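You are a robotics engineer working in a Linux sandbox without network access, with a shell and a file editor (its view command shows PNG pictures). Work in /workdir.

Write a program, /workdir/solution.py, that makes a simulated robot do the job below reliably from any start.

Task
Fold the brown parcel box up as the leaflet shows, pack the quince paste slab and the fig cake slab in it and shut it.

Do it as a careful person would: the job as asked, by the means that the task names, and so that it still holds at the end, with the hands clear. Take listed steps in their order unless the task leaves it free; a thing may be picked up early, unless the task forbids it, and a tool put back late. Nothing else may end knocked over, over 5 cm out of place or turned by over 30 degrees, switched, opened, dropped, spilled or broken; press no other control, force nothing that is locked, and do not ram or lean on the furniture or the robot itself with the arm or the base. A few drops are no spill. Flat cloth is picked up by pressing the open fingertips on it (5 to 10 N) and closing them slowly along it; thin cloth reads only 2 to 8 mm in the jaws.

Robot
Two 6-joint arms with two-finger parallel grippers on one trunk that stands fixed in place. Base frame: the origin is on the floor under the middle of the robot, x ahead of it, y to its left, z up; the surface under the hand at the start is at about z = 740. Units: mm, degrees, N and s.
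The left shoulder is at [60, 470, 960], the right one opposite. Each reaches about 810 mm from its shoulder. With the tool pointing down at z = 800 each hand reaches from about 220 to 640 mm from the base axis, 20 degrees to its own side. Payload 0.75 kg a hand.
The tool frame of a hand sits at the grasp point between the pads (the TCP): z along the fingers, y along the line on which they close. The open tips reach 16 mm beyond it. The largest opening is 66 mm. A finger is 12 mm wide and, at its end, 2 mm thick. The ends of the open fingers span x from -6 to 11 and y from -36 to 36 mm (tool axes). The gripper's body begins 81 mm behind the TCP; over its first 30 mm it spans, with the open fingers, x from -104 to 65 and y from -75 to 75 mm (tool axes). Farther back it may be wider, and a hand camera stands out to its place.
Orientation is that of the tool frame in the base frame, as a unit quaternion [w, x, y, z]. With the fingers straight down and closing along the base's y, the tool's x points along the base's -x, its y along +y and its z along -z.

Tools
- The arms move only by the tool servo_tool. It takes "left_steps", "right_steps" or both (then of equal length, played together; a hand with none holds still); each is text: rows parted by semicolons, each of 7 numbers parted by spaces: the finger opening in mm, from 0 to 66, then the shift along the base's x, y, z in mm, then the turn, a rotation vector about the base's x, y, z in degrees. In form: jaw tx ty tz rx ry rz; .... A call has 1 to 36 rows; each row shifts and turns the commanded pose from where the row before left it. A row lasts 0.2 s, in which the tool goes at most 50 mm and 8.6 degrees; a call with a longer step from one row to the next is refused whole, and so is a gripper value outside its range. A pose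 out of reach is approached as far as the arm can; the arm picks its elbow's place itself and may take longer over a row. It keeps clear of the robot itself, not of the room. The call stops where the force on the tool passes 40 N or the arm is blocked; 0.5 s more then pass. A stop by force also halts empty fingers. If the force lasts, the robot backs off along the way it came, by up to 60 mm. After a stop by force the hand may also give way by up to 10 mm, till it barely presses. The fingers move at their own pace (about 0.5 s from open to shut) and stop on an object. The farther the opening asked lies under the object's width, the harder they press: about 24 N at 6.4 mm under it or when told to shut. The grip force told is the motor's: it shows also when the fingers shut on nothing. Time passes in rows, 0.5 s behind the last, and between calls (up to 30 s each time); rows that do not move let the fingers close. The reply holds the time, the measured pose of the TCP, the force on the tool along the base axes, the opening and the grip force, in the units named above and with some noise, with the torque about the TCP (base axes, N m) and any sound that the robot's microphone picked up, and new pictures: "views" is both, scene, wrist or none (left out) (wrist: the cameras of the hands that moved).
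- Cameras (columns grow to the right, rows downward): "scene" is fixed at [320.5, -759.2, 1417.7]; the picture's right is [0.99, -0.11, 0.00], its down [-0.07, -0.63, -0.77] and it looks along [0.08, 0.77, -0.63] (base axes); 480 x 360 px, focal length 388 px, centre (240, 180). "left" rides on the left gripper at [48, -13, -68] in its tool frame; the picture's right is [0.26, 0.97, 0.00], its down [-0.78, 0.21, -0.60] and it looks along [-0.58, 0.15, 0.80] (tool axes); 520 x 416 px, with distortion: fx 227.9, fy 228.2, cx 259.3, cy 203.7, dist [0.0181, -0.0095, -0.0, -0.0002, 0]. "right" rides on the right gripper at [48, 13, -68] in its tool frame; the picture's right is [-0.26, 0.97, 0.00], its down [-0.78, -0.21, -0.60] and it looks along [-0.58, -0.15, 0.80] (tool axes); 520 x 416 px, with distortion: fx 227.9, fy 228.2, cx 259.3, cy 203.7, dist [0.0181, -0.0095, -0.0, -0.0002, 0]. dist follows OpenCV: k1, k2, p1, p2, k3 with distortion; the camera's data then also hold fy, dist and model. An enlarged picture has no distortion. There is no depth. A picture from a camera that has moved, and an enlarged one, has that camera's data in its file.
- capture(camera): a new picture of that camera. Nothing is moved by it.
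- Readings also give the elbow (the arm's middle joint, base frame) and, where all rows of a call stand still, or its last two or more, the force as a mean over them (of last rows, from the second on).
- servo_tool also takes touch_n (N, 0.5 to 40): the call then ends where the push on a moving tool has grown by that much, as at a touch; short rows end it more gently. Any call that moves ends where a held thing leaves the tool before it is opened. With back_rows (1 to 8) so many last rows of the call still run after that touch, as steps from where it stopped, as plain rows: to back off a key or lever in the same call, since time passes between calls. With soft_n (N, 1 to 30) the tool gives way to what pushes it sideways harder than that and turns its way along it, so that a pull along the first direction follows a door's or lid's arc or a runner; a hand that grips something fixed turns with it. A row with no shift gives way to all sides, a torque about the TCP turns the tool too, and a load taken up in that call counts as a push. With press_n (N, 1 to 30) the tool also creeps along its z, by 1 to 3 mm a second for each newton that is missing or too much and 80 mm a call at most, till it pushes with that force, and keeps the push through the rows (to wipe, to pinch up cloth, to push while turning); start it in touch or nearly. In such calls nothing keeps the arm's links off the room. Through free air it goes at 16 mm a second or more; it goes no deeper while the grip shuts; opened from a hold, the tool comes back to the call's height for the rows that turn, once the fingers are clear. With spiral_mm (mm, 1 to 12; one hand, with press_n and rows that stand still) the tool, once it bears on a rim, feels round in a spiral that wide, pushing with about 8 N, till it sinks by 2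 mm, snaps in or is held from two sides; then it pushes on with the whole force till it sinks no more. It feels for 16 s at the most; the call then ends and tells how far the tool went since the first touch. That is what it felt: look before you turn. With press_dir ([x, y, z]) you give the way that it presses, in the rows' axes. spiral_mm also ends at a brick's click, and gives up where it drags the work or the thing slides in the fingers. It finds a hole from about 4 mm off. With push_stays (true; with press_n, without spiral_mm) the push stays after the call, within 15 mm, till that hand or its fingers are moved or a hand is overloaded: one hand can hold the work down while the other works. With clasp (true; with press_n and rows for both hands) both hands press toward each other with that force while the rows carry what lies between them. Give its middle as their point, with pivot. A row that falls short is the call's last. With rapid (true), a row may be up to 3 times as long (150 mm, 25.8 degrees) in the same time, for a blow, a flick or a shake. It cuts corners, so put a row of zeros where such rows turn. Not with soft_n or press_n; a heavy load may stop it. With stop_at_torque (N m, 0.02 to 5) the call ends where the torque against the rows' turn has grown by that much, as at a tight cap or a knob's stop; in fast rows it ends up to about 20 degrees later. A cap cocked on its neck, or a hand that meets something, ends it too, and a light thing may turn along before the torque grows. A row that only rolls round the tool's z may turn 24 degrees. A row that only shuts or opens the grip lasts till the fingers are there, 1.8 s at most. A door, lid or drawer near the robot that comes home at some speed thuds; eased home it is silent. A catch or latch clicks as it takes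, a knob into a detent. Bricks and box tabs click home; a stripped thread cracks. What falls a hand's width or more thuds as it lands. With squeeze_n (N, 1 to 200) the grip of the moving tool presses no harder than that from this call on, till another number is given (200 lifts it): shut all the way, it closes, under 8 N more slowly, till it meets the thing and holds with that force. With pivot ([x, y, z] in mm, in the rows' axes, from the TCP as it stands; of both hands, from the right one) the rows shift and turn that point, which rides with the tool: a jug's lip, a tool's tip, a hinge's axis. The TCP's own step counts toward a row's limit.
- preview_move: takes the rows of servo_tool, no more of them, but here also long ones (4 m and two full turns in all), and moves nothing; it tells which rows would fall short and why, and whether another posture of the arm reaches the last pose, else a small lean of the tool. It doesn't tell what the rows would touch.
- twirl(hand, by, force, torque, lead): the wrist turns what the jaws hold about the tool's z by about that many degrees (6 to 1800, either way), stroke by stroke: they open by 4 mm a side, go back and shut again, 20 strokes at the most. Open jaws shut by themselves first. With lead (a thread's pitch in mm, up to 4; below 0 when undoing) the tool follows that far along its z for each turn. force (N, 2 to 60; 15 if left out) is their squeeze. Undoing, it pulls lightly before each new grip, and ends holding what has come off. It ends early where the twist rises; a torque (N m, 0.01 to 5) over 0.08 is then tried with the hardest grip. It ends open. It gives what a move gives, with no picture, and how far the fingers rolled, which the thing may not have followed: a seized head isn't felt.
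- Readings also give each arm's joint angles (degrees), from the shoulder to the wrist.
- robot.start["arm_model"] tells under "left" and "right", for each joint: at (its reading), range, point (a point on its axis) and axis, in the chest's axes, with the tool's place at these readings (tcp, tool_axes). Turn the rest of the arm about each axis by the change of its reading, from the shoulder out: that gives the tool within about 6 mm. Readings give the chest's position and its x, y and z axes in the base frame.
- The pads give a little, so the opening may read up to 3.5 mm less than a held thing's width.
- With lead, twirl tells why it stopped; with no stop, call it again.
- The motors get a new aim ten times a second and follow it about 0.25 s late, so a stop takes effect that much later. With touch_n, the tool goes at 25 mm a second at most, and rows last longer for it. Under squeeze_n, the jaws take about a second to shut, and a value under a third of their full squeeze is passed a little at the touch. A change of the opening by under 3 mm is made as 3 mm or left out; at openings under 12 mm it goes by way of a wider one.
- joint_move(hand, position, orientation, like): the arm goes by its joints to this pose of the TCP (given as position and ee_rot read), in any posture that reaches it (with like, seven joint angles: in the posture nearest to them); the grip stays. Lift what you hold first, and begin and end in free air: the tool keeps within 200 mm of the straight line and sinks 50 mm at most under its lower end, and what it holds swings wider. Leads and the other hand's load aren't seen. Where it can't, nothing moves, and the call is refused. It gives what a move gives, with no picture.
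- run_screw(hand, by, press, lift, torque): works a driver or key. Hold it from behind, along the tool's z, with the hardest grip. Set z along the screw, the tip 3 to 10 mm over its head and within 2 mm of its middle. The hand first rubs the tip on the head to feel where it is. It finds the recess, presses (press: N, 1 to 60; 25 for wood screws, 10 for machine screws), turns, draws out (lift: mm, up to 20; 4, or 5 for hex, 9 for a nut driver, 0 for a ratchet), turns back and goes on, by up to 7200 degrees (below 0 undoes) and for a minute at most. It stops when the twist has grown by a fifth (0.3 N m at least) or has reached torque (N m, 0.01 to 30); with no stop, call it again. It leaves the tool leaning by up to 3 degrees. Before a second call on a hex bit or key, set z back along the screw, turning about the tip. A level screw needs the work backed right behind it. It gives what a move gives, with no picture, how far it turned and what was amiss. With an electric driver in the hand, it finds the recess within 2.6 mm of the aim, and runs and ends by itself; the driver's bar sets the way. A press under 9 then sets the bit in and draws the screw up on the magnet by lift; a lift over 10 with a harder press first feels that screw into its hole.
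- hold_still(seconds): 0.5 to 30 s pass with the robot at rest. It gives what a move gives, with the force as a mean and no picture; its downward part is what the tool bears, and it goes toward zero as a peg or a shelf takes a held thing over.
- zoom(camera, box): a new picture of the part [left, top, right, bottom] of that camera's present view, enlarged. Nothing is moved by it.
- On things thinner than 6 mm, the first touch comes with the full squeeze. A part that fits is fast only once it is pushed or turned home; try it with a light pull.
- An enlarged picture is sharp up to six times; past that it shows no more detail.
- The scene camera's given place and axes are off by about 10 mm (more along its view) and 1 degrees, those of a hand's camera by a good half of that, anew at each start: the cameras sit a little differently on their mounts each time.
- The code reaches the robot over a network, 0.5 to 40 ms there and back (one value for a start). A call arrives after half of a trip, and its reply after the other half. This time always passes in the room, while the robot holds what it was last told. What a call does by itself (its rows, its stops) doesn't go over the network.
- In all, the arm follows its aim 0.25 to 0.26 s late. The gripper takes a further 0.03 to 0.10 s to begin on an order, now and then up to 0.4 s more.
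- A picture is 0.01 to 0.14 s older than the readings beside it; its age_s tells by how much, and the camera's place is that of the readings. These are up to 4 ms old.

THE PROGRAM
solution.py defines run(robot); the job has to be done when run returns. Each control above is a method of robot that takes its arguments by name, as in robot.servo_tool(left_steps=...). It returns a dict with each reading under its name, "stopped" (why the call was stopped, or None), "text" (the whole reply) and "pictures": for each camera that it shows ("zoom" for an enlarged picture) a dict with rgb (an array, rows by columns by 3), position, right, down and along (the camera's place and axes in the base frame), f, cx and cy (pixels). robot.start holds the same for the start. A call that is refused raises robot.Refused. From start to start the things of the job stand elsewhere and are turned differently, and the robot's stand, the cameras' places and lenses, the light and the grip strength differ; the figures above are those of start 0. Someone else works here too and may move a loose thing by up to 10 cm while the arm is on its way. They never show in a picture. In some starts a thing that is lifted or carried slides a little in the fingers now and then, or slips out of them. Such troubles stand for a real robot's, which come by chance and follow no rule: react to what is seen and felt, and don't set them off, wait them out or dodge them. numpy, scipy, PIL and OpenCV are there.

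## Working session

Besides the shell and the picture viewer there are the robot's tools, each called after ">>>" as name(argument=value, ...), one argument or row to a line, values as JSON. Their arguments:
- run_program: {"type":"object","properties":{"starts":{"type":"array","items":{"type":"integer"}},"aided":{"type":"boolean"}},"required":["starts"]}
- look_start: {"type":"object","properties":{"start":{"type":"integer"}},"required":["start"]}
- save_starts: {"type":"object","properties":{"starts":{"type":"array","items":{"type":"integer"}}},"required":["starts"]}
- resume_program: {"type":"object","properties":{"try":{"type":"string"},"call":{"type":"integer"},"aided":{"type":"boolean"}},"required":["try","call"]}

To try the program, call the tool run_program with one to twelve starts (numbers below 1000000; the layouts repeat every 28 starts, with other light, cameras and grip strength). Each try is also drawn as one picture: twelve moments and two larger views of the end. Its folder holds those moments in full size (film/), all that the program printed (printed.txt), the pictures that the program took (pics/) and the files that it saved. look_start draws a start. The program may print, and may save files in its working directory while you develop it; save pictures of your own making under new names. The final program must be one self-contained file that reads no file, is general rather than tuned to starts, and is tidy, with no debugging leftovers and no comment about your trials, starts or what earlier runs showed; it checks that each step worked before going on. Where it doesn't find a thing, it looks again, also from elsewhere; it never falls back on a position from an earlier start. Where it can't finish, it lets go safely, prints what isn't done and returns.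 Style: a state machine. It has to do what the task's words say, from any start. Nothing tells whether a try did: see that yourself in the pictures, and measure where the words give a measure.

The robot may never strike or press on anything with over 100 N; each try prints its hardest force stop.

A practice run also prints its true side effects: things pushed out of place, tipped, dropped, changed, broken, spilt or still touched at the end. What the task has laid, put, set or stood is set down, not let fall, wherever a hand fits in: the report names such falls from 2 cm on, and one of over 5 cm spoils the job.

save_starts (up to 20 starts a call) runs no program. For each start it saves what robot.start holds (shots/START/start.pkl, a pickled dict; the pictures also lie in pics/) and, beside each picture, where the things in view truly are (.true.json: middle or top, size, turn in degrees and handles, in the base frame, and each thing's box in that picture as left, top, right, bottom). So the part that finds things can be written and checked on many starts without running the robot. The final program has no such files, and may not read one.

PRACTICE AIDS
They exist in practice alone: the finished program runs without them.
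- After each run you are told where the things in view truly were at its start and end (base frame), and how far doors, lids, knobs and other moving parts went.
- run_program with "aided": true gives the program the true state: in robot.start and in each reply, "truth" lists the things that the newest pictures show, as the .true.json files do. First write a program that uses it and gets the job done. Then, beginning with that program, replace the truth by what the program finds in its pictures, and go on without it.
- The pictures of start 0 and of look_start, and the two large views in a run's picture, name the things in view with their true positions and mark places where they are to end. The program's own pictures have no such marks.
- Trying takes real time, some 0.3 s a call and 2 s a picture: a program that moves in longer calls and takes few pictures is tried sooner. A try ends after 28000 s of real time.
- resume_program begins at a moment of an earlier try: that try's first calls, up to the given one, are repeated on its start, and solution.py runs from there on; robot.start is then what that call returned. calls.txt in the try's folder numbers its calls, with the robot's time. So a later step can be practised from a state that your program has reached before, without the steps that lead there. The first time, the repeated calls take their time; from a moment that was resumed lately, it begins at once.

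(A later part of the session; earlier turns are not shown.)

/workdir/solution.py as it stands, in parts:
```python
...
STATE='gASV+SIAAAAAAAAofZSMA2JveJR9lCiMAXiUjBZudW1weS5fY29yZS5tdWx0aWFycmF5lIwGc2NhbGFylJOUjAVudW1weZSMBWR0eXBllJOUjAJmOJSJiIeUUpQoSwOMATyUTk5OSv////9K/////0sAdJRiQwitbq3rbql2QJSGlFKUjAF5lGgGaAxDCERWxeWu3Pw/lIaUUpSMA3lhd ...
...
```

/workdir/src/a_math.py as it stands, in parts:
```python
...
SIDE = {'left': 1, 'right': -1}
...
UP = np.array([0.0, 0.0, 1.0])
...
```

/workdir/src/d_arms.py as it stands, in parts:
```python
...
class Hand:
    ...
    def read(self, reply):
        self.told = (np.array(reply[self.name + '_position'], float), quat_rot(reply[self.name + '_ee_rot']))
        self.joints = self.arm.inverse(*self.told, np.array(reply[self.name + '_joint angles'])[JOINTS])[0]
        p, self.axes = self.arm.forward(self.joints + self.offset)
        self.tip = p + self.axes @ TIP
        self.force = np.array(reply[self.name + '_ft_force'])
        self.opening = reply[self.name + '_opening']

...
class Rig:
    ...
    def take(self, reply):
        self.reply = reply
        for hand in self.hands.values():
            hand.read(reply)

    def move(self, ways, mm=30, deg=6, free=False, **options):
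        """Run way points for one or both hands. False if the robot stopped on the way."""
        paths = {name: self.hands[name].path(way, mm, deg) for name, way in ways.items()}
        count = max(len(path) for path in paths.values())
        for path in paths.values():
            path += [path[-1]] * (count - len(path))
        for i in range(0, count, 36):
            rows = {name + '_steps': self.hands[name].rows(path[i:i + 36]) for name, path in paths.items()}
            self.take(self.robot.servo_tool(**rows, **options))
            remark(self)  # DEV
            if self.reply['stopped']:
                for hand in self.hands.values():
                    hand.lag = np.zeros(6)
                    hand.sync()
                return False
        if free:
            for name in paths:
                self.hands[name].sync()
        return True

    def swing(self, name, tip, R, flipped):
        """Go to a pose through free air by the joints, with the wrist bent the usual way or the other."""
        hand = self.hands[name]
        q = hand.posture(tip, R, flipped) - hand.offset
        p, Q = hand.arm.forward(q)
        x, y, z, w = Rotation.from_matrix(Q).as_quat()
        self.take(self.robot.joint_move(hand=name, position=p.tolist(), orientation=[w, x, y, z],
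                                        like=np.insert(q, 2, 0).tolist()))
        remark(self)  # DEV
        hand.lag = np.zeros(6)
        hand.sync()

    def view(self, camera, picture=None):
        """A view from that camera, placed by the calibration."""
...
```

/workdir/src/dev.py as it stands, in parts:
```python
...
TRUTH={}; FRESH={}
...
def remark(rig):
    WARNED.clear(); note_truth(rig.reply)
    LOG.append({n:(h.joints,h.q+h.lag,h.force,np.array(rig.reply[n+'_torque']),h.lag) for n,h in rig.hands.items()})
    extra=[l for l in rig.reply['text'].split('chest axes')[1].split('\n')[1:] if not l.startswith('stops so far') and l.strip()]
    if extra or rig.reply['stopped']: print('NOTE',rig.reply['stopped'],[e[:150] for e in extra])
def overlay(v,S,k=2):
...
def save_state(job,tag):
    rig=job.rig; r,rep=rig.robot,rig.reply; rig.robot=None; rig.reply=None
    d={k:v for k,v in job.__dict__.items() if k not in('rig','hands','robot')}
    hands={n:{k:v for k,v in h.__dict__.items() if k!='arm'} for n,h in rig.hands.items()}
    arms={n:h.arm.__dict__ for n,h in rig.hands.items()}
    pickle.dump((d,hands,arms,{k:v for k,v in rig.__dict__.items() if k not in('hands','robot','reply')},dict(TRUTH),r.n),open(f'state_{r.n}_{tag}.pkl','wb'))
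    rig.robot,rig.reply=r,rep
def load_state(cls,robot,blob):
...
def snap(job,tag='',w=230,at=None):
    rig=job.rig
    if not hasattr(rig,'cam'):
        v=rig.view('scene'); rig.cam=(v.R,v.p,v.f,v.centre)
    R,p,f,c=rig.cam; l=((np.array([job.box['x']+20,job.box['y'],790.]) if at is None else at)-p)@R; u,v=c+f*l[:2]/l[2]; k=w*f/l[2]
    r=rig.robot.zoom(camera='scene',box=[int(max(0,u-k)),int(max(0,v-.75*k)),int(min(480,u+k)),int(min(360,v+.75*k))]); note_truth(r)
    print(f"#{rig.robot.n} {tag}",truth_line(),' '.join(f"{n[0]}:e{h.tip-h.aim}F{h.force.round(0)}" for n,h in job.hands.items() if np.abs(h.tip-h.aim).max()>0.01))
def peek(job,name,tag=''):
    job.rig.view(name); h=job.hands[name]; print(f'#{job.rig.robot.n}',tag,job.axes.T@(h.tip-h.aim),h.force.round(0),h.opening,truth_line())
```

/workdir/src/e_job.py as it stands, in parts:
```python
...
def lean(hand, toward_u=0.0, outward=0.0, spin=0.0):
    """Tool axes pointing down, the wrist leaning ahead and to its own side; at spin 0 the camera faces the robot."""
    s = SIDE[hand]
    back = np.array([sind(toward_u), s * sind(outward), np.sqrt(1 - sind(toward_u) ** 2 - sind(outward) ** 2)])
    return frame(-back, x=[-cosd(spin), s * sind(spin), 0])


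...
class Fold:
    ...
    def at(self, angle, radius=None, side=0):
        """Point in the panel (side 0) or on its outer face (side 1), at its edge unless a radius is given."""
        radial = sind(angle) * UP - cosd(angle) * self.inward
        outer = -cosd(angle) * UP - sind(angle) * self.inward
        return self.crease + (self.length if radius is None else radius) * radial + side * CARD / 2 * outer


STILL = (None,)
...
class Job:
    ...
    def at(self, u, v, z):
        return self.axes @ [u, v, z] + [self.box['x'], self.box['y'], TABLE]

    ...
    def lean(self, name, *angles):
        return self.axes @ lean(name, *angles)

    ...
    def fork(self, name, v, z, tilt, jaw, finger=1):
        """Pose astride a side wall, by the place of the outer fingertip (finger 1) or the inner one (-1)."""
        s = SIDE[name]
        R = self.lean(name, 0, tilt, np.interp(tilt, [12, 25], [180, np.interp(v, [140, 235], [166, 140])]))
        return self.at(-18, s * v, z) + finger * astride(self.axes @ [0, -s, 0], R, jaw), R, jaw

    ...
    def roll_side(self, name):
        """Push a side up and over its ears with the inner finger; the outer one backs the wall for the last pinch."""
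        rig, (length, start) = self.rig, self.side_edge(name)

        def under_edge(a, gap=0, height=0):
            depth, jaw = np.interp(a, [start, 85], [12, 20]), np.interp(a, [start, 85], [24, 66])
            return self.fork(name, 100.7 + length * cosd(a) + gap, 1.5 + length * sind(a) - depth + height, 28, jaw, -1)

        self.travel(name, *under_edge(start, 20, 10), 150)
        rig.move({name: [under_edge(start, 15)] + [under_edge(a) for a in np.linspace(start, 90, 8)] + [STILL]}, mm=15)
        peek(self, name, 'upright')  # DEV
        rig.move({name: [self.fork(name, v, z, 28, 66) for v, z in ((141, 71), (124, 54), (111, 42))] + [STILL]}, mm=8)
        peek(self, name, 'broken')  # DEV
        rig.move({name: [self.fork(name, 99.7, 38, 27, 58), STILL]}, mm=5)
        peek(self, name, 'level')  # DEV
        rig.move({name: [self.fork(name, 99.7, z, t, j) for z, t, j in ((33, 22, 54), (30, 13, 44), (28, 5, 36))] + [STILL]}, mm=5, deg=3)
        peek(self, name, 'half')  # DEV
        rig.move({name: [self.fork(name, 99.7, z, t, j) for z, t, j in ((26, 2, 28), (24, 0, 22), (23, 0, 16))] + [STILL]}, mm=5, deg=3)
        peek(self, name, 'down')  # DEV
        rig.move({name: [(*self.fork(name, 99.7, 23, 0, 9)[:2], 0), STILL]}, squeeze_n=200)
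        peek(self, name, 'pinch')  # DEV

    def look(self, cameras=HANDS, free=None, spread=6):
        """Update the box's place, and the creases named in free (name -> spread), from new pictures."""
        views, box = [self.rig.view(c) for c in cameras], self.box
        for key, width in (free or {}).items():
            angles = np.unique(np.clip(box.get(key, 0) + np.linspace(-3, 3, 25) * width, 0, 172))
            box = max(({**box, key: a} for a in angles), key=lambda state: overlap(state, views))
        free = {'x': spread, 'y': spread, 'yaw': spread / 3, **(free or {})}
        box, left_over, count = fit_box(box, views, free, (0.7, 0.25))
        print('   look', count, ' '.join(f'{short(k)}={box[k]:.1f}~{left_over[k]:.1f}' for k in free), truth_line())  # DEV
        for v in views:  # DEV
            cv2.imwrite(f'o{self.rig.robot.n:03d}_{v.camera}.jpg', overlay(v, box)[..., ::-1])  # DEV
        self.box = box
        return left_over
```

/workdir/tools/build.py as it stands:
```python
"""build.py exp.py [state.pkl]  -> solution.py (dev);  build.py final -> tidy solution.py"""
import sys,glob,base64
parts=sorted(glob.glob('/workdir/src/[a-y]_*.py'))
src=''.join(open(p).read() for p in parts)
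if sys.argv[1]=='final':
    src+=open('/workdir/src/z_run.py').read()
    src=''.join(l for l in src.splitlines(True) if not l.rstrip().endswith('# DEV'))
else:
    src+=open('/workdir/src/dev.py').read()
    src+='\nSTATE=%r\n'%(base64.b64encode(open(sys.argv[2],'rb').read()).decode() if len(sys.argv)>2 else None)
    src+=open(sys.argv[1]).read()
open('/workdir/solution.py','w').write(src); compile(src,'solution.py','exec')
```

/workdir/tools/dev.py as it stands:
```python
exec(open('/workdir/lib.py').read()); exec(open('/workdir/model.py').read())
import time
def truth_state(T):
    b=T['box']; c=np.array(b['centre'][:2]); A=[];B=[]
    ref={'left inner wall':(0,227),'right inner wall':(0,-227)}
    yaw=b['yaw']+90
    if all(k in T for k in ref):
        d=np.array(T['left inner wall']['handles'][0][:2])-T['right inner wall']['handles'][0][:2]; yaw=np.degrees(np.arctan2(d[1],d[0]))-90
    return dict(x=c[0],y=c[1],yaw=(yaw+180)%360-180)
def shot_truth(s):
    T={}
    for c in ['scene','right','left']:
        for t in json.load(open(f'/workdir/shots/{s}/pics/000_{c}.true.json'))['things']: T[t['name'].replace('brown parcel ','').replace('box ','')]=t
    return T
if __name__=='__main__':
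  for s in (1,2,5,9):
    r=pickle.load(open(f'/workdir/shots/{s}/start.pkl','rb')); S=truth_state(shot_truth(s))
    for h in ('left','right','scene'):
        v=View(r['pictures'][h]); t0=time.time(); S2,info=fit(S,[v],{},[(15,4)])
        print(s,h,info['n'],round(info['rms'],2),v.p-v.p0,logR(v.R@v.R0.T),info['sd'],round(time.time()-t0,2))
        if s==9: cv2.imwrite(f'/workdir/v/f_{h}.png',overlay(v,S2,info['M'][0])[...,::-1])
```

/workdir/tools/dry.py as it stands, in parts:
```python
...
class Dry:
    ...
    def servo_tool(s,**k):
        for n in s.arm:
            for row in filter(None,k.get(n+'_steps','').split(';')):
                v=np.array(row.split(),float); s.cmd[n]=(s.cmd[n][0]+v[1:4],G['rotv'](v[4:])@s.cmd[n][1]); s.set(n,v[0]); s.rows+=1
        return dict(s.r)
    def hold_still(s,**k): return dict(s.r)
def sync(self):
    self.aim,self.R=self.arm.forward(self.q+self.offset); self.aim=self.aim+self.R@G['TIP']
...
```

```bash
cd /workdir && python3 - <<'EOF'
s=open('src/d_arms.py').read()
a=s.index("    def move(self, ways"); b=s.index("    def swing(self")
s=s[:a]+'''    def move(self, ways, mm=30, deg=6, free=False, **options):
        """Run way points for one or both hands. False if the robot stopped on the way. Card that slides out from
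        between the fingers also ends a call; the way is then taken up again."""
        paths = {name: self.hands[name].path(way, mm, deg) for name, way in ways.items()}
        count = max(len(path) for path in paths.values())
        for path in paths.values():
            path += [path[-1]] * (count - len(path))
        done = 0
        while done < count:
            rows = {name + '_steps': self.hands[name].rows(path[done:done + 36]) for name, path in paths.items()}
            self.take(self.robot.servo_tool(**rows, **options))
            remark(self)  # DEV
            stop = self.reply['stopped']
            if not stop:
                done += 36
                continue
            self.take(self.robot.hold_still(seconds=0.5))
            for hand in self.hands.values():
                hand.lag = np.zeros(6)
                hand.sync()
            row = re.search(r'row (\\d+)', stop)
            if 'left the tool' not in stop or not row:
                return False
            done += max(1, int(row.group(1)) - 1)
        if free:
            for name in paths:
                self.hands[name].sync()
        return True

'''+s[b:]
open('src/d_arms.py','w').write(s)
s=open('src/a_math.py').read()
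if 'import re' not in s: s='import re\n\n'+s
open('src/a_math.py','w').write(s)
s=open('src/e_job.py').read()
a=s.index("        rig.move({name: [self.fork(name, 99.7, 38, 27, 58), STILL]}, mm=5)"); b=s.index("    def look(self")
s=s[:a]+'''        rig.move({name: [self.fork(name, v, z, t, j) for v, z, t, j in ((104, 33, 23, 60), (101, 26, 14, 52), (100, 21, 6, 44))] + [STILL]}, mm=5, deg=3)
        peek(self, name, 'half')  # DEV
        rig.move({name: [self.fork(name, 99.7, z, t, j) for z, t, j in ((18, 2, 37), (15, 0, 31))] + [STILL]}, mm=5, deg=3)
        peek(self, name, 'down')  # DEV
        rig.move({name: [(*self.fork(name, 99.7, 15, 0, width)[:2], 0) for width in (20, 10)] + [STILL] * 2}, squeeze_n=200)
        peek(self, name, 'pinch')  # DEV

'''+s[b:]
open('src/e_job.py','w').write(s)
EOF
cat > exp.py <<'EOF'
def run(robot):
    job=load_state(Job,robot,STATE); rig=job.rig
    job.roll_side('right'); snap(job,'rolled'); save_state(job,'rolled')
    rig.move({'right':[(None,None,40),STILL,STILL]}); peek(job,'right','open')
EOF
python3 tools/build.py exp.py runs/046_start0/state_147_lifted.pkl && python3 tools/dry.py | grep -v '^ \.' | head
```

```text
(no output)
```

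>>> resume_program(
  try="046_start0",
  call=147,
  aided=true,
)

```text
start 0: the program ran to its end; ended at 280 s after 16 calls; force stops 0; side effects: sweet box left back ear is still touched; sweet box right inner is still touched; picture: runs/048_start0/film.png
truly, at the start (base frame, mm): brown parcel box middle [331.0, 38.0, 741.0], turned -89.0 degrees; quince paste slab middle [463.0, 295.0, 750.0], turned -106.0 degrees; brown parcel box inside top [335.0, 38.0, 743.0], turned -89.0 degrees; fig cake slab middle [377.0, -335.0, 750.0], turned -114.0 degrees; brown parcel box left back ear middle [416.0, 160.0, 741.0], turned to 0.0 degrees (shut 90.0, open 0.0); brown parcel box right wall top middle [334.0, -129.0, 741.0], turned to 0.0 degrees (shut 90.0, open 0.0); brown parcel box right inner wall middle [335.0, -164.0, 741.0], turned to 0.0 degrees (shut 90.0, open 0.0); brown parcel box left wall top middle [327.0, 205.0, 741.0], turned to 0.0 degrees (shut 90.0, open 0.0); brown parcel box left inner wall middle [326.0, 240.0, 741.0], turned to 0.0 degrees (shut 90.0, open 0.0); brown parcel box right outer wall middle [334.0, -93.0, 741.0], turned to -0.0 degrees (shut 90.0, open 0.0); brown parcel box left outer wall middle [328.0, 169.0, 741.0], turned to -0.0 degrees (shut 90.0, open 0.0); brown parcel box right front ear middle [246.0, -84.0, 741.0], turned to -0.0 degrees (shut 90.0, open 0.0); brown parcel box left lid wing middle [505.0, 153.0, 741.0], turned to 0.0 degrees (shut 90.0, open 0.0); brown parcel box right back ear middle [421.0, -80.0, 741.0], turned to 0.0 degrees (shut 90.0, open 0.0); brown parcel box left front ear middle [241.0, 156.0, 741.0], turned to -0.0 degrees (shut 90.0, open 0.0); brown parcel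 box back wall middle [420.0, 40.0, 741.0], turned to -0.0 degrees (shut 90.0, open 0.0)
truly, at the end (base frame, mm): brown parcel box middle [360.0, 3.0, 741.0], turned -90.0 degrees; quince paste slab middle [463.0, 295.0, 750.0], turned -106.0 degrees; brown parcel box inside top [364.0, 3.0, 743.0], turned -90.0 degrees; fig cake slab middle [377.0, -335.0, 750.0], turned -114.0 degrees; brown parcel box right outer wall middle [360.0, -96.0, 774.0], turned to 89.0 degrees (shut 90.0, open 0.0); brown parcel box right inner wall middle [360.0, -81.0, 778.0], turned to 93.1 degrees (shut 90.0, open 0.0); brown parcel box left back ear middle [391.0, 97.0, 772.0], turned to 90.8 degrees (shut 90.0, open 0.0); brown parcel box right wall top middle [360.0, -93.0, 808.0], turned to 69.9 degrees (shut 90.0, open 0.0); brown parcel box left outer wall middle [360.0, 134.0, 742.0], turned to 0.7 degrees (shut 90.0, open 0.0); brown parcel box left wall top middle [361.0, 169.0, 743.0], turned to 9.4 degrees (shut 90.0, open 0.0); brown parcel box left inner wall middle [361.0, 172.0, 776.0], turned to 80.7 degrees (shut 90.0, open 0.0); brown parcel box right front ear middle [272.0, -117.0, 742.0], turned to 0.1 degrees (shut 90.0, open 0.0); brown parcel box left front ear middle [273.0, 123.0, 743.0], turned to 1.3 degrees (shut 90.0, open 0.0); brown parcel box back wall middle [416.0, 2.0, 774.0], turned to 91.3 degrees (shut 90.0, open 0.0); brown parcel box left lid wing middle [415.0, 113.0, 862.0], turned to 0.0 degrees (shut 90.0, open 0.0); brown parcel box right lid wing middle [415.0, -109.0, 862.0], turned to -1.3 degrees (shut 90.0, open 0.0)
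truly, parts that move: brown parcel box left back ear turns from 90 (shut) to 0 (open) degrees: 0 at the start, 0 to 90.8 on the way, 90.8 at the end; brown parcel box right wall top turns from 90 (shut) to 0 (open) degrees: 0 at the start, 0 to 93.6 on the way, 69.9 at the end; brown parcel box right inner wall turns from 90 (shut) to 0 (open) degrees: 0 at the start, 0 to 109.7 on the way, 93.1 at the end; brown parcel box left wall top turns from 90 (shut) to 0 (open) degrees: 0 at the start, 0 to 9.4 on the way, 9.4 at the end; brown parcel box left inner wall turns from 90 (shut) to 0 (open) degrees: 0 at the start, 0 to 80.7 on the way, 80.7 at the end; brown parcel box right outer wall turns from 90 (shut) to 0 (open) degrees: -0 at the start, -0 to 90.4 on the way, 89 at the end; brown parcel box left outer wall turns from 90 (shut) to 0 (open) degrees: -0 at the start, -0 to 0.9 on the way, 0.7 at the end; brown parcel box right front ear turns from 90 (shut) to 0 (open) degrees: -0 at the start, -0 to 0.1 on the way, 0.1 at the end
#150 upright [ 0.3 -0.5  0.1] [-4. -5.  2.] 63.8 T[360,0,741 y0 t0] back=92 lbe=90 li=81 lt=9 rbe=89 ri=11 ro=72 rt=32 rw=-3
#152 broken [ 1.7 -1.5  0.7] [-4. -6.  6.] 63.8 T[360,0,741 y0 t0] back=92 lbe=90 li=81 lt=9 rbe=89 ri=19 ro=81 rt=76 rw=-2
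#154 half [ 2.7 -2.  -0.3] [-2. -6.  5.] 44.0 T[360,1,741 y0 t0] back=91 lbe=90 li=81 lt=9 rbe=89 ri=55 ro=88 rt=86
NOTE stopped in row 2 (right hand): the held thing left the tool; the commanded pose is now the measured one ['stopped in row 2 (right hand): the held thing left the tool; the commanded pose is now the measured one']
#158 down [ 2.2 -1.   2.6] [-3. -6.  4.] 31.2 T[360,1,741 y0 t0] back=91 lbe=90 li=81 lt=9 rbe=90 ri=62 ro=90 rt=94
#160 pinch [1.7 2.2 3.2] [3. 4. 2.] 13.9 T[360,2,741 y0 t0] back=91 lbe=91 li=81 lt=9 rbe=90 ri=104 ro=90 rt=71
#161 rolled T[360,3,741 y0 t0] back=91 lbe=91 li=81 lt=9 rbe=90 ri=110 ro=90 rt=69 l:e[0.2 0.6 0. ]F[ 3.  3. 13.] r:e[1.7 2.2 3.2]F[3. 4. 2.]
#163 open [ 1.9 -0.4  2.7] [ 4.  6. -1.] 40.5 T[360,3,741 y0 t0] back=91 lbe=91 li=81 lt=9 rbe=90 ri=93 ro=89 rt=70
```

```bash
cd /workdir && cat > exp.py <<'EOF'
def run(robot):
    job=load_state(Job,robot,STATE); rig=job.rig; n='right'; h=job.hands[n]
    def p(tag): peek(job,n,tag+f" g={rig.reply['right_gripper_force']}"); print('      ',TRUTH['right top']['now'],TRUTH['right inner']['now'])
    rig.move({n:[STILL]*3}); p('wait')
    rig.move({n:[(None,None,0)]*3},squeeze_n=12); p('12')
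    rig.move({n:[(None,None,0)]*3},squeeze_n=7); p('7')
    a=h.aim
    rig.move({n:[(a-8*UP,),STILL]},mm=3); p('down8')
    rig.move({n:[(None,None,0)]*3},squeeze_n=20); p('20')
    rig.move({n:[(a-16*UP,),STILL]},mm=3); p('down16')
    rig.move({n:[(a,None,30),STILL,STILL]}); p('open'); snap(job); save_state(job,'open')
EOF
python3 tools/build.py exp.py runs/048_start0/state_161_rolled.pkl
```

```text
(no output)
```

>>> resume_program(
  try="048_start0",
  call=161,
  aided=true,
)

```text
start 0: the program ran to its end; ended at 287 s after 15 calls; force stops 0; side effects: sweet box left back ear is still touched; picture: runs/049_start0/film.png
truly, at the start (base frame, mm): brown parcel box middle [331.0, 38.0, 741.0], turned -89.0 degrees; quince paste slab middle [463.0, 295.0, 750.0], turned -106.0 degrees; brown parcel box inside top [335.0, 38.0, 743.0], turned -89.0 degrees; fig cake slab middle [377.0, -335.0, 750.0], turned -114.0 degrees; brown parcel box left back ear middle [416.0, 160.0, 741.0], turned to 0.0 degrees (shut 90.0, open 0.0); brown parcel box right wall top middle [334.0, -129.0, 741.0], turned to 0.0 degrees (shut 90.0, open 0.0); brown parcel box right inner wall middle [335.0, -164.0, 741.0], turned to 0.0 degrees (shut 90.0, open 0.0); brown parcel box left wall top middle [327.0, 205.0, 741.0], turned to 0.0 degrees (shut 90.0, open 0.0); brown parcel box left inner wall middle [326.0, 240.0, 741.0], turned to 0.0 degrees (shut 90.0, open 0.0); brown parcel box right outer wall middle [334.0, -93.0, 741.0], turned to -0.0 degrees (shut 90.0, open 0.0); brown parcel box left outer wall middle [328.0, 169.0, 741.0], turned to -0.0 degrees (shut 90.0, open 0.0); brown parcel box right front ear middle [246.0, -84.0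, 741.0], turned to -0.0 degrees (shut 90.0, open 0.0); brown parcel box left lid wing middle [505.0, 153.0, 741.0], turned to 0.0 degrees (shut 90.0, open 0.0); brown parcel box right back ear middle [421.0, -80.0, 741.0], turned to 0.0 degrees (shut 90.0, open 0.0); brown parcel box left front ear middle [241.0, 156.0, 741.0], turned to -0.0 degrees (shut 90.0, open 0.0); brown parcel box back wall middle [420.0, 40.0, 741.0], turned to -0.0 degrees (shut 90.0, open 0.0)
truly, at the end (base frame, mm): brown parcel box middle [360.0, 3.0, 741.0], turned -90.0 degrees; quince paste slab middle [463.0, 295.0, 750.0], turned -106.0 degrees; brown parcel box inside top [364.0, 3.0, 743.0], turned -90.0 degrees; fig cake slab middle [377.0, -335.0, 750.0], turned -114.0 degrees; brown parcel box right outer wall middle [360.0, -96.0, 774.0], turned to 89.9 degrees (shut 90.0, open 0.0); brown parcel box right inner wall middle [360.0, -89.0, 777.0], turned to 109.7 degrees (shut 90.0, open 0.0); brown parcel box left back ear middle [391.0, 97.0, 772.0], turned to 91.0 degrees (shut 90.0, open 0.0); brown parcel box left outer wall middle [360.0, 134.0, 742.0], turned to 0.7 degrees (shut 90.0, open 0.0); brown parcel box right wall top middle [360.0, -92.0, 808.0], turned to 69.3 degrees (shut 90.0, open 0.0); brown parcel box right front ear middle [272.0, -117.0, 742.0], turned to 0.1 degrees (shut 90.0, open 0.0); brown parcel box left wall top middle [361.0, 169.0, 743.0], turned to 9.4 degrees (shut 90.0, open 0.0); brown parcel box left inner wall middle [361.0, 172.0, 776.0], turned to 80.7 degrees (shut 90.0, open 0.0); brown parcel box left front ear middle [273.0, 123.0, 743.0], turned to 1.3 degrees (shut 90.0, open 0.0); brown parcel box back wall middle [416.0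, 2.0, 774.0], turned to 91.3 degrees (shut 90.0, open 0.0); brown parcel box left lid wing middle [415.0, 113.0, 862.0], turned to 0.0 degrees (shut 90.0, open 0.0); brown parcel box right lid wing middle [415.0, -109.0, 862.0], turned to -1.3 degrees (shut 90.0, open 0.0)
truly, parts that move: brown parcel box left back ear turns from 90 (shut) to 0 (open) degrees: 0 at the start, 0 to 91 on the way, 91 at the end; brown parcel box right wall top turns from 90 (shut) to 0 (open) degrees: 0 at the start, 0 to 93.6 on the way, 69.3 at the end; brown parcel box right inner wall turns from 90 (shut) to 0 (open) degrees: 0 at the start, 0 to 110.7 on the way, 109.7 at the end; brown parcel box left wall top turns from 90 (shut) to 0 (open) degrees: 0 at the start, 0 to 9.4 on the way, 9.4 at the end; brown parcel box left inner wall turns from 90 (shut) to 0 (open) degrees: 0 at the start, 0 to 80.7 on the way, 80.7 at the end; brown parcel box right outer wall turns from 90 (shut) to 0 (open) degrees: -0 at the start, -0 to 90.4 on the way, 89.9 at the end; brown parcel box left outer wall turns from 90 (shut) to 0 (open) degrees: -0 at the start, -0 to 0.9 on the way, 0.7 at the end; brown parcel box right front ear turns from 90 (shut) to 0 (open) degrees: -0 at the start, -0 to 0.1 on the way, 0.1 at the end
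#163 wait g=23.7 [2.2 0.1 3.1] [2. 2. 4.] 8.3 T[360,3,741 y0 t0] back=91 lbe=91 li=81 lt=9 rbe=90 ri=111 ro=90 rt=69
       69.4 110.7
#165 12 g=12.6 [2.2 0.  3.1] [4. 6. 3.] 8.5 T[360,3,741 y0 t0] back=91 lbe=91 li=81 lt=9 rbe=90 ri=111 ro=90 rt=69
       69.4 110.7
#167 7 g=7.8 [2.2 0.  3.1] [3. 7. 2.] 8.8 T[360,3,741 y0 t0] back=91 lbe=91 li=81 lt=9 rbe=90 ri=111 ro=90 rt=69
       69.4 110.7
#169 down8 g=8.1 [ 2.5 -0.1  9.1] [-2. -1. 14.] 9.0 T[360,3,741 y0 t0] back=91 lbe=91 li=81 lt=9 rbe=90 ri=110 ro=90 rt=70
       69.5 110.5
#171 20 g=24.1 [ 2.5 -0.2  8.9] [-6. -6. 14.] 8.3 T[360,3,741 y0 t0] back=91 lbe=91 li=81 lt=9 rbe=90 ri=110 ro=90 rt=70
       69.6 110.5
#173 down16 g=23.6 [ 2.7 -0.2 16.8] [ -8. -10.  24.] 8.3 T[360,3,741 y0 t0] back=91 lbe=91 li=81 lt=9 rbe=90 ri=110 ro=90 rt=70
       69.6 110.5
#175 open g=0.2 [-1.1 -5.9 -5.4] [ 1.  2. -5.] 30.2 T[360,3,741 y0 t0] back=91 lbe=91 li=81 lt=9 rbe=90 ri=110 ro=90 rt=69
       69.3 109.7
#176  T[360,3,741 y0 t0] back=91 lbe=91 li=81 lt=9 rbe=90 ri=110 ro=90 rt=69 l:e[-0.1  0.6 -0.1]F[ 1.  2. 15.] r:e[-1.1 -5.9 -5.4]F[ 1.  2. -5.]
```

```bash
cd /workdir && python3 - <<'EOF'
s=open('src/dev.py').read()
s=s.replace("""    if extra or rig.reply['stopped']: print('NOTE',rig.reply['stopped'],[e[:150] for e in extra])""",
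"""    extra=[e for e in extra if not e.startswith('stopped')]+[f'{k}={v}' for k,v in rig.reply.items() if not k.startswith(('left_','right_','chest')) and k not in('t','text','pictures','stopped','truth','arm_model')]
    if extra or rig.reply['stopped']: print('NOTE',(rig.reply['stopped'] or '')[:90],[e[:150] for e in extra])""")
open('src/dev.py','w').write(s)
EOF
cat > exp.py <<'EOF'
def run(robot):
    job=load_state(Job,robot,STATE); rig=job.rig; n='right'; h=job.hands[n]
    def p(tag): peek(job,n,tag+f" g={rig.reply['right_gripper_force']}"); print('      ',TRUTH['right top']['now'],TRUTH['right inner']['now'])
    rig.move({n:[STILL]*3}); print([k for k in rig.reply]); print([l[:60] for l in rig.reply['text'].split('\n') if not l.startswith(('left_','right_'))]); p('wait')
    rig.move({n:[(None,None,30),STILL,STILL]}); p('open')
    job.box.update(x=360,y=3,yaw=0)
    R=job.lean(n,0,0,180)
    rig.move({n:[(job.at(-18,-95,85),R),(job.at(-10,-91.5,80),R,0),STILL,STILL]},free=True); p('over')
    for z in (62,54,46):
        rig.move({n:[(job.at(-10,-91.5,z),),STILL]},mm=3); p(f'z{z}')
    rig.move({n:[(job.at(-10,-91.5,90),),STILL]},free=True); p('off'); snap(job); save_state(job,'off')
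EOF
python3 tools/build.py exp.py runs/048_start0/state_161_rolled.pkl
```

```text
(no output)
```

>>> resume_program(
  try="048_start0",
  call=161,
  aided=true,
)

```text
start 0: the program ran to its end; ended at 289 s after 15 calls; force stops 0; side effects: sweet box left back ear is still touched; sweet box left inner is still touched; picture: runs/050_start0/film.png
truly, at the start (base frame, mm): brown parcel box middle [331.0, 38.0, 741.0], turned -89.0 degrees; quince paste slab middle [463.0, 295.0, 750.0], turned -106.0 degrees; brown parcel box inside top [335.0, 38.0, 743.0], turned -89.0 degrees; fig cake slab middle [377.0, -335.0, 750.0], turned -114.0 degrees; brown parcel box left back ear middle [416.0, 160.0, 741.0], turned to 0.0 degrees (shut 90.0, open 0.0); brown parcel box right wall top middle [334.0, -129.0, 741.0], turned to 0.0 degrees (shut 90.0, open 0.0); brown parcel box right inner wall middle [335.0, -164.0, 741.0], turned to 0.0 degrees (shut 90.0, open 0.0); brown parcel box left wall top middle [327.0, 205.0, 741.0], turned to 0.0 degrees (shut 90.0, open 0.0); brown parcel box left inner wall middle [326.0, 240.0, 741.0], turned to 0.0 degrees (shut 90.0, open 0.0); brown parcel box right outer wall middle [334.0, -93.0, 741.0], turned to -0.0 degrees (shut 90.0, open 0.0); brown parcel box left outer wall middle [328.0, 169.0, 741.0], turned to -0.0 degrees (shut 90.0, open 0.0); brown parcel box right front ear middle [246.0, -84.0, 741.0], turned to -0.0 degrees (shut 90.0, open 0.0); brown parcel box left lid wing middle [505.0, 153.0, 741.0], turned to 0.0 degrees (shut 90.0, open 0.0); brown parcel box right back ear middle [421.0, -80.0, 741.0], turned to 0.0 degrees (shut 90.0, open 0.0); brown parcel box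 left front ear middle [241.0, 156.0, 741.0], turned to -0.0 degrees (shut 90.0, open 0.0); brown parcel box back wall middle [420.0, 40.0, 741.0], turned to -0.0 degrees (shut 90.0, open 0.0)
truly, at the end (base frame, mm): brown parcel box middle [359.0, 0.0, 741.0], turned -90.0 degrees; quince paste slab middle [463.0, 295.0, 750.0], turned -106.0 degrees; brown parcel box inside top [363.0, 0.0, 743.0], turned -90.0 degrees; fig cake slab middle [377.0, -335.0, 750.0], turned -114.0 degrees; brown parcel box left back ear middle [389.0, 95.0, 772.0], turned to 89.2 degrees (shut 90.0, open 0.0); brown parcel box left outer wall middle [359.0, 131.0, 742.0], turned to 0.7 degrees (shut 90.0, open 0.0); brown parcel box right inner wall middle [359.0, -107.0, 809.0], turned to 58.3 degrees (shut 90.0, open 0.0); brown parcel box right wall top middle [359.0, -138.0, 795.0], turned to 52.4 degrees (shut 90.0, open 0.0); brown parcel box left wall top middle [360.0, 167.0, 743.0], turned to 9.4 degrees (shut 90.0, open 0.0); brown parcel box left inner wall middle [360.0, 170.0, 775.0], turned to 80.7 degrees (shut 90.0, open 0.0); brown parcel box right lid wing middle [412.0, -111.0, 862.0], turned to -1.5 degrees (shut 90.0, open 0.0); brown parcel box right outer wall middle [359.0, -119.0, 767.0], turned to 50.8 degrees (shut 90.0, open 0.0); brown parcel box left front ear middle [272.0, 120.0, 743.0], turned to 1.3 degrees (shut 90.0, open 0.0); brown parcel box back wall middle [414.0, 0.0, 774.0], turned to 92.4 degrees (shut 90.0, open 0.0); brown parcel box lid middle [412.0, 0.0, 861.0], turned to -1.1 degrees (shut 90.0, open 0.0); brown parcel box left lid wing middle [412.0, 111.0, 862.0], turned to 0.0 degrees (shut 90.0, open 0.0)
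truly, parts that move: brown parcel box left back ear turns from 90 (shut) to 0 (open) degrees: 0 at the start, 0 to 90.8 on the way, 89.2 at the end; brown parcel box right wall top turns from 90 (shut) to 0 (open) degrees: 0 at the start, 0 to 72.5 on the way, 52.4 at the end; brown parcel box right inner wall turns from 90 (shut) to 0 (open) degrees: 0 at the start, 0 to 110.7 on the way, 58.3 at the end; brown parcel box left wall top turns from 90 (shut) to 0 (open) degrees: 0 at the start, 0 to 9.4 on the way, 9.4 at the end; brown parcel box left inner wall turns from 90 (shut) to 0 (open) degrees: 0 at the start, 0 to 80.7 on the way, 80.7 at the end; brown parcel box right outer wall turns from 90 (shut) to 0 (open) degrees: -0 at the start, -0 to 90 on the way, 50.8 at the end; brown parcel box left outer wall turns from 90 (shut) to 0 (open) degrees: -0 at the start, -0 to 0.7 on the way, 0.7 at the end; brown parcel box right front ear turns from 90 (shut) to 0 (open) degrees: -0 at the start, -0 to 0.1 on the way, 0.1 at the end
NOTE  ["right joints allow a turn about the tool's z of=[300.0, -50.0]"]
['stopped', 'text', 't', 'left_position', 'left_ee_rot', 'left_ft_force', 'left_mean force', 'left_still pressing with', 'left_torque', 'left_opening', 'left_gripper_force', 'left_joint angles', 'left_elbow', 'right_position', 'right_ee_rot', 'right_ft_force', 'right_mean force', 'right_torque', 'right_opening', 'right_gripper_force', 'right_joint angles', 'right_elbow', "right joints allow a turn about the tool's z of", 'chest position', 'chest axes', 'truth', 'pictures']
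['t: 279.8', "right joints allow a turn about the tool's z of: [300.0, -50", 'chest position: [-0.3, -0.1, 960.2]', 'chest axes: [[1.0, 0.0, 0.0003], [0.0, 1.0, 0.0], [-0.0003, ']
#163 wait g=23.7 [2.2 0.1 3.1] [2. 2. 4.] 8.3 T[360,3,741 y0 t0] back=91 lbe=91 li=81 lt=9 ri=111 ro=90 rt=69
       69.4 110.7
NOTE  ["right joints allow a turn about the tool's z of=[300.0, -50.0]"]
#165 open g=0.5 [ 2.  -0.2  2.8] [ 3.  6. -1.] 30.5 T[360,3,741 y0 t0] back=91 lbe=91 li=81 lt=9 ri=98 ro=89 rt=70
       70.1 98.1
NOTE  ["right joints allow a turn about the tool's z of=[300.0, -50.0]"]
#167 over g=17.0 [0. 0. 0.] [-5. -7.  0.] 0.0 T[360,2,741 y0 t0] back=91 lbe=90 li=81 lt=9 ri=67 ro=88 rt=55 rw=-2
       55.1 66.6
NOTE  ["right joints allow a turn about the tool's z of=[300.0, -50.0]"]
#169 z62 g=16.4 [0.5 2.3 5.9] [1. 0. 8.] 0.0 T[360,2,741 y0 t0] back=91 lbe=90 li=81 lt=9 ri=66 ro=88 rt=57 rw=-3
       57.0 65.8
NOTE  ["right joints allow a turn about the tool's z of=[300.0, -50.0]"]
#171 z54 g=16.8 [-0.6  4.5  4.5] [2. 3. 6.] 0.0 T[360,2,741 y0 t0] back=91 lbe=90 li=81 lt=9 ri=79 ro=88 rt=72
       72.5 78.8
NOTE  ["right joints allow a turn about the tool's z of=[300.0, -50.0]"]
#173 z46 g=16.5 [-1.1  5.7  7. ] [1. 5. 9.] 0.0 T[360,2,741 y0 t0] back=91 lbe=90 li=81 lt=9 ri=87 ro=88 rt=72
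       72.1 86.8
NOTE  ["right joints allow a turn about the tool's z of=[300.0, -50.0]"]
#175 off g=16.2 [0. 0. 0.] [-0.  0. -4.] 0.0 T[359,0,741 y0 t0] back=92 lbe=89 li=81 lt=9 ri=58 ro=51 rt=52
       52.4 58.3
#176  T[359,0,741 y0 t0] back=92 lbe=89 li=81 lt=9 ri=58 ro=51 rt=52 l:e[-1.1 -0.6 -1.2]F[ 1. -0. 14.]
```

```bash
cd /workdir && sed -i "s/if not k.startswith(('left_','right_','chest'))/if not k.startswith(('left_','right_','chest','left joints','right joints'))/" src/dev.py
cat > exp.py <<'EOF'
def run(robot):
    job=load_state(Job,robot,STATE); rig=job.rig; n='right'; h=job.hands[n]
    def p(tag): rig.view(n); print(tag,rig.robot.n,rig.reply['right_gripper_force'],h.opening,h.force,*[TRUTH[k]['now'] for k in('right outer','right top','right inner')],TRUTH['right inner']['centre'],TRUTH['box']['centre'])
    rig.move({n:[STILL]*3}); p('wait')
    rig.move({n:[(None,None,0)]*3},squeeze_n=12); p('12')
    rig.move({n:[(None,None,0)]*3},squeeze_n=7); p('7')
    a=h.aim
    rig.move({n:[(a-8*UP,),STILL]},mm=3); p('down8')
    rig.move({n:[(None,None,0)]*3},squeeze_n=20); p('20')
    rig.move({n:[(a-16*UP,),STILL]},mm=3); p('down16')
    rig.move({n:[(a,None,30),STILL,STILL]}); p('open')
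    job.box.update(x=360,y=3,yaw=0)
    R=job.lean(n,0,0,180)
    rig.move({n:[(job.at(-18,-93,85),R),(job.at(-10,-92,80),R,0),STILL,STILL]},free=True); p('over')
    for z in (58,46):
        rig.move({n:[(job.at(-10,-92,z),),STILL]},mm=3); p(f'z{z}')
    rig.move({n:[(job.at(-10,-92,90),),STILL]},free=True); p('off'); snap(job); save_state(job,'off')
EOF
python3 tools/build.py exp.py runs/048_start0/state_161_rolled.pkl
```

```text
(no output)
```

>>> resume_program(
  try="048_start0",
  call=161,
  aided=true,
)

```text
start 0: the program ran to its end; ended at 296 s after 24 calls; force stops 1, the hardest at 50 N; side effects: sweet box left back ear is still touched; picture: runs/051_start0/film.png
truly, at the start (base frame, mm): brown parcel box middle [331.0, 38.0, 741.0], turned -89.0 degrees; quince paste slab middle [463.0, 295.0, 750.0], turned -106.0 degrees; brown parcel box inside top [335.0, 38.0, 743.0], turned -89.0 degrees; fig cake slab middle [377.0, -335.0, 750.0], turned -114.0 degrees; brown parcel box left back ear middle [416.0, 160.0, 741.0], turned to 0.0 degrees (shut 90.0, open 0.0); brown parcel box right wall top middle [334.0, -129.0, 741.0], turned to 0.0 degrees (shut 90.0, open 0.0); brown parcel box right inner wall middle [335.0, -164.0, 741.0], turned to 0.0 degrees (shut 90.0, open 0.0); brown parcel box left wall top middle [327.0, 205.0, 741.0], turned to 0.0 degrees (shut 90.0, open 0.0); brown parcel box left inner wall middle [326.0, 240.0, 741.0], turned to 0.0 degrees (shut 90.0, open 0.0); brown parcel box right outer wall middle [334.0, -93.0, 741.0], turned to -0.0 degrees (shut 90.0, open 0.0); brown parcel box left outer wall middle [328.0, 169.0, 741.0], turned to -0.0 degrees (shut 90.0, open 0.0);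 brown parcel box right front ear middle [246.0, -84.0, 741.0], turned to -0.0 degrees (shut 90.0, open 0.0); brown parcel box left lid wing middle [505.0, 153.0, 741.0], turned to 0.0 degrees (shut 90.0, open 0.0); brown parcel box right back ear middle [421.0, -80.0, 741.0], turned to 0.0 degrees (shut 90.0, open 0.0); brown parcel box left front ear middle [241.0, 156.0, 741.0], turned to -0.0 degrees (shut 90.0, open 0.0); brown parcel box back wall middle [420.0, 40.0, 741.0], turned to -0.0 degrees (shut 90.0, open 0.0)
truly, at the end (base frame, mm): brown parcel box middle [361.0, 3.0, 742.0], turned -90.0 degrees; quince paste slab middle [463.0, 295.0, 750.0], turned -106.0 degrees; brown parcel box inside top [365.0, 3.0, 743.0], turned -90.0 degrees; fig cake slab middle [377.0, -335.0, 750.0], turned -114.0 degrees; brown parcel box left back ear middle [392.0, 97.0, 772.0], turned to 90.7 degrees (shut 90.0, open 0.0); brown parcel box right wall top middle [360.0, -92.0, 808.0], turned to 70.9 degrees (shut 90.0, open 0.0); brown parcel box left outer wall middle [362.0, 134.0, 742.0], turned to 0.7 degrees (shut 90.0, open 0.0); brown parcel box right inner wall middle [360.0, -89.0, 777.0], turned to 108.1 degrees (shut 90.0, open 0.0); brown parcel box right outer wall middle [360.0, -96.0, 774.0], turned to 89.8 degrees (shut 90.0, open 0.0); brown parcel box left wall top middle [362.0, 170.0, 743.0], turned to 9.4 degrees (shut 90.0, open 0.0); brown parcel box right lid wing middle [415.0, -109.0, 862.0], turned to -1.3 degrees (shut 90.0, open 0.0); brown parcel box left inner wall middle [362.0, 172.0, 776.0], turned to 80.7 degrees (shut 90.0, open 0.0); brown parcel box left front ear middle [274.0, 124.0, 743.0], turned to 1.3 degrees (shut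 90.0, open 0.0); brown parcel box back wall middle [416.0, 2.0, 774.0], turned to 91.3 degrees (shut 90.0, open 0.0); brown parcel box left lid wing middle [416.0, 113.0, 862.0], turned to 0.0 degrees (shut 90.0, open 0.0); brown parcel box lid middle [415.0, 2.0, 862.0], turned to -1.1 degrees (shut 90.0, open 0.0)
truly, parts that move: brown parcel box left back ear turns from 90 (shut) to 0 (open) degrees: 0 at the start, 0 to 91.2 on the way, 90.7 at the end; brown parcel box right wall top turns from 90 (shut) to 0 (open) degrees: 0 at the start, 0 to 71.4 on the way, 70.9 at the end; brown parcel box right inner wall turns from 90 (shut) to 0 (open) degrees: 0 at the start, 0 to 110.7 on the way, 108.1 at the end; brown parcel box left wall top turns from 90 (shut) to 0 (open) degrees: 0 at the start, 0 to 9.4 on the way, 9.4 at the end; brown parcel box left inner wall turns from 90 (shut) to 0 (open) degrees: 0 at the start, 0 to 80.7 on the way, 80.7 at the end; brown parcel box right outer wall turns from 90 (shut) to 0 (open) degrees: -0 at the start, -0 to 90 on the way, 89.8 at the end; brown parcel box left outer wall turns from 90 (shut) to 0 (open) degrees: -0 at the start, -0 to 0.7 on the way, 0.7 at the end; brown parcel box right front ear turns from 90 (shut) to 0 (open) degrees: -0 at the start, -0 to 0.1 on the way, 0.1 at the end
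wait 163 23.7 8.3 [2.  1.7 3.7] 90.0 69.4 110.7 [360.0, -89.0, 777.0] [360.0, 3.0, 741.0]
12 165 12.6 8.5 [3.9 5.8 3. ] 90.0 69.4 110.7 [360.0, -89.0, 777.0] [360.0, 3.0, 741.0]
7 167 7.8 8.8 [2.8 6.8 2.3] 90.0 69.4 110.7 [360.0, -89.0, 777.0] [360.0, 3.0, 741.0]
down8 169 8.1 9.0 [-1.6 -1.4 14. ] 90.0 69.5 110.5 [360.0, -89.0, 777.0] [360.0, 3.0, 741.0]
20 171 24.2 8.3 [-4.9 -6.8 14.2] 90.0 69.6 110.5 [360.0, -89.0, 777.0] [360.0, 3.0, 741.0]
down16 173 23.8 8.3 [ -8.6 -10.4  24.8] 90.0 69.6 110.5 [360.0, -89.0, 777.0] [360.0, 3.0, 741.0]
open 175 0.0 30.2 [ 1.5  1.6 -5. ] 89.9 69.3 109.7 [360.0, -89.0, 777.0] [360.0, 3.0, 741.0]
over 177 0.0 0.0 [-3.5 -5.6  0.8] 89.9 69.3 109.7 [360.0, -89.0, 777.0] [360.0, 3.0, 741.0]
z58 179 19.3 0.0 [ -4.6 -10.   21.8] 89.8 71.4 107.6 [360.0, -88.0, 777.0] [360.0, 3.0, 741.0]
NOTE stopped in row 5 (right hand): the force on the tool passed its limit at 50 N (the reading ['stops so far=1, the hardest at 50 N', 'stopped in row 5 (right hand)=the force on the tool passed its limit at 50 N (the readings are from after the stop); the commanded pose is now the mea']
z46 182 0.3 0.0 [-1.8 -1.9  2.8] 89.7 71.0 108.0 [360.0, -88.0, 777.0] [361.0, 3.0, 742.0]
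NOTE  ['stops so far=1, the hardest at 50 N']
off 184 0.0 0.0 [ 1.5 -0.7 -5.4] 89.8 70.9 108.1 [360.0, -89.0, 777.0] [361.0, 3.0, 742.0]
#185  T[361,3,742 y0 t0] back=91 lbe=91 li=81 lt=9 ri=108 ro=90 rt=71 l:e[ 0.2 -0.1  0.2]F[ 1. -1. -0.]
```

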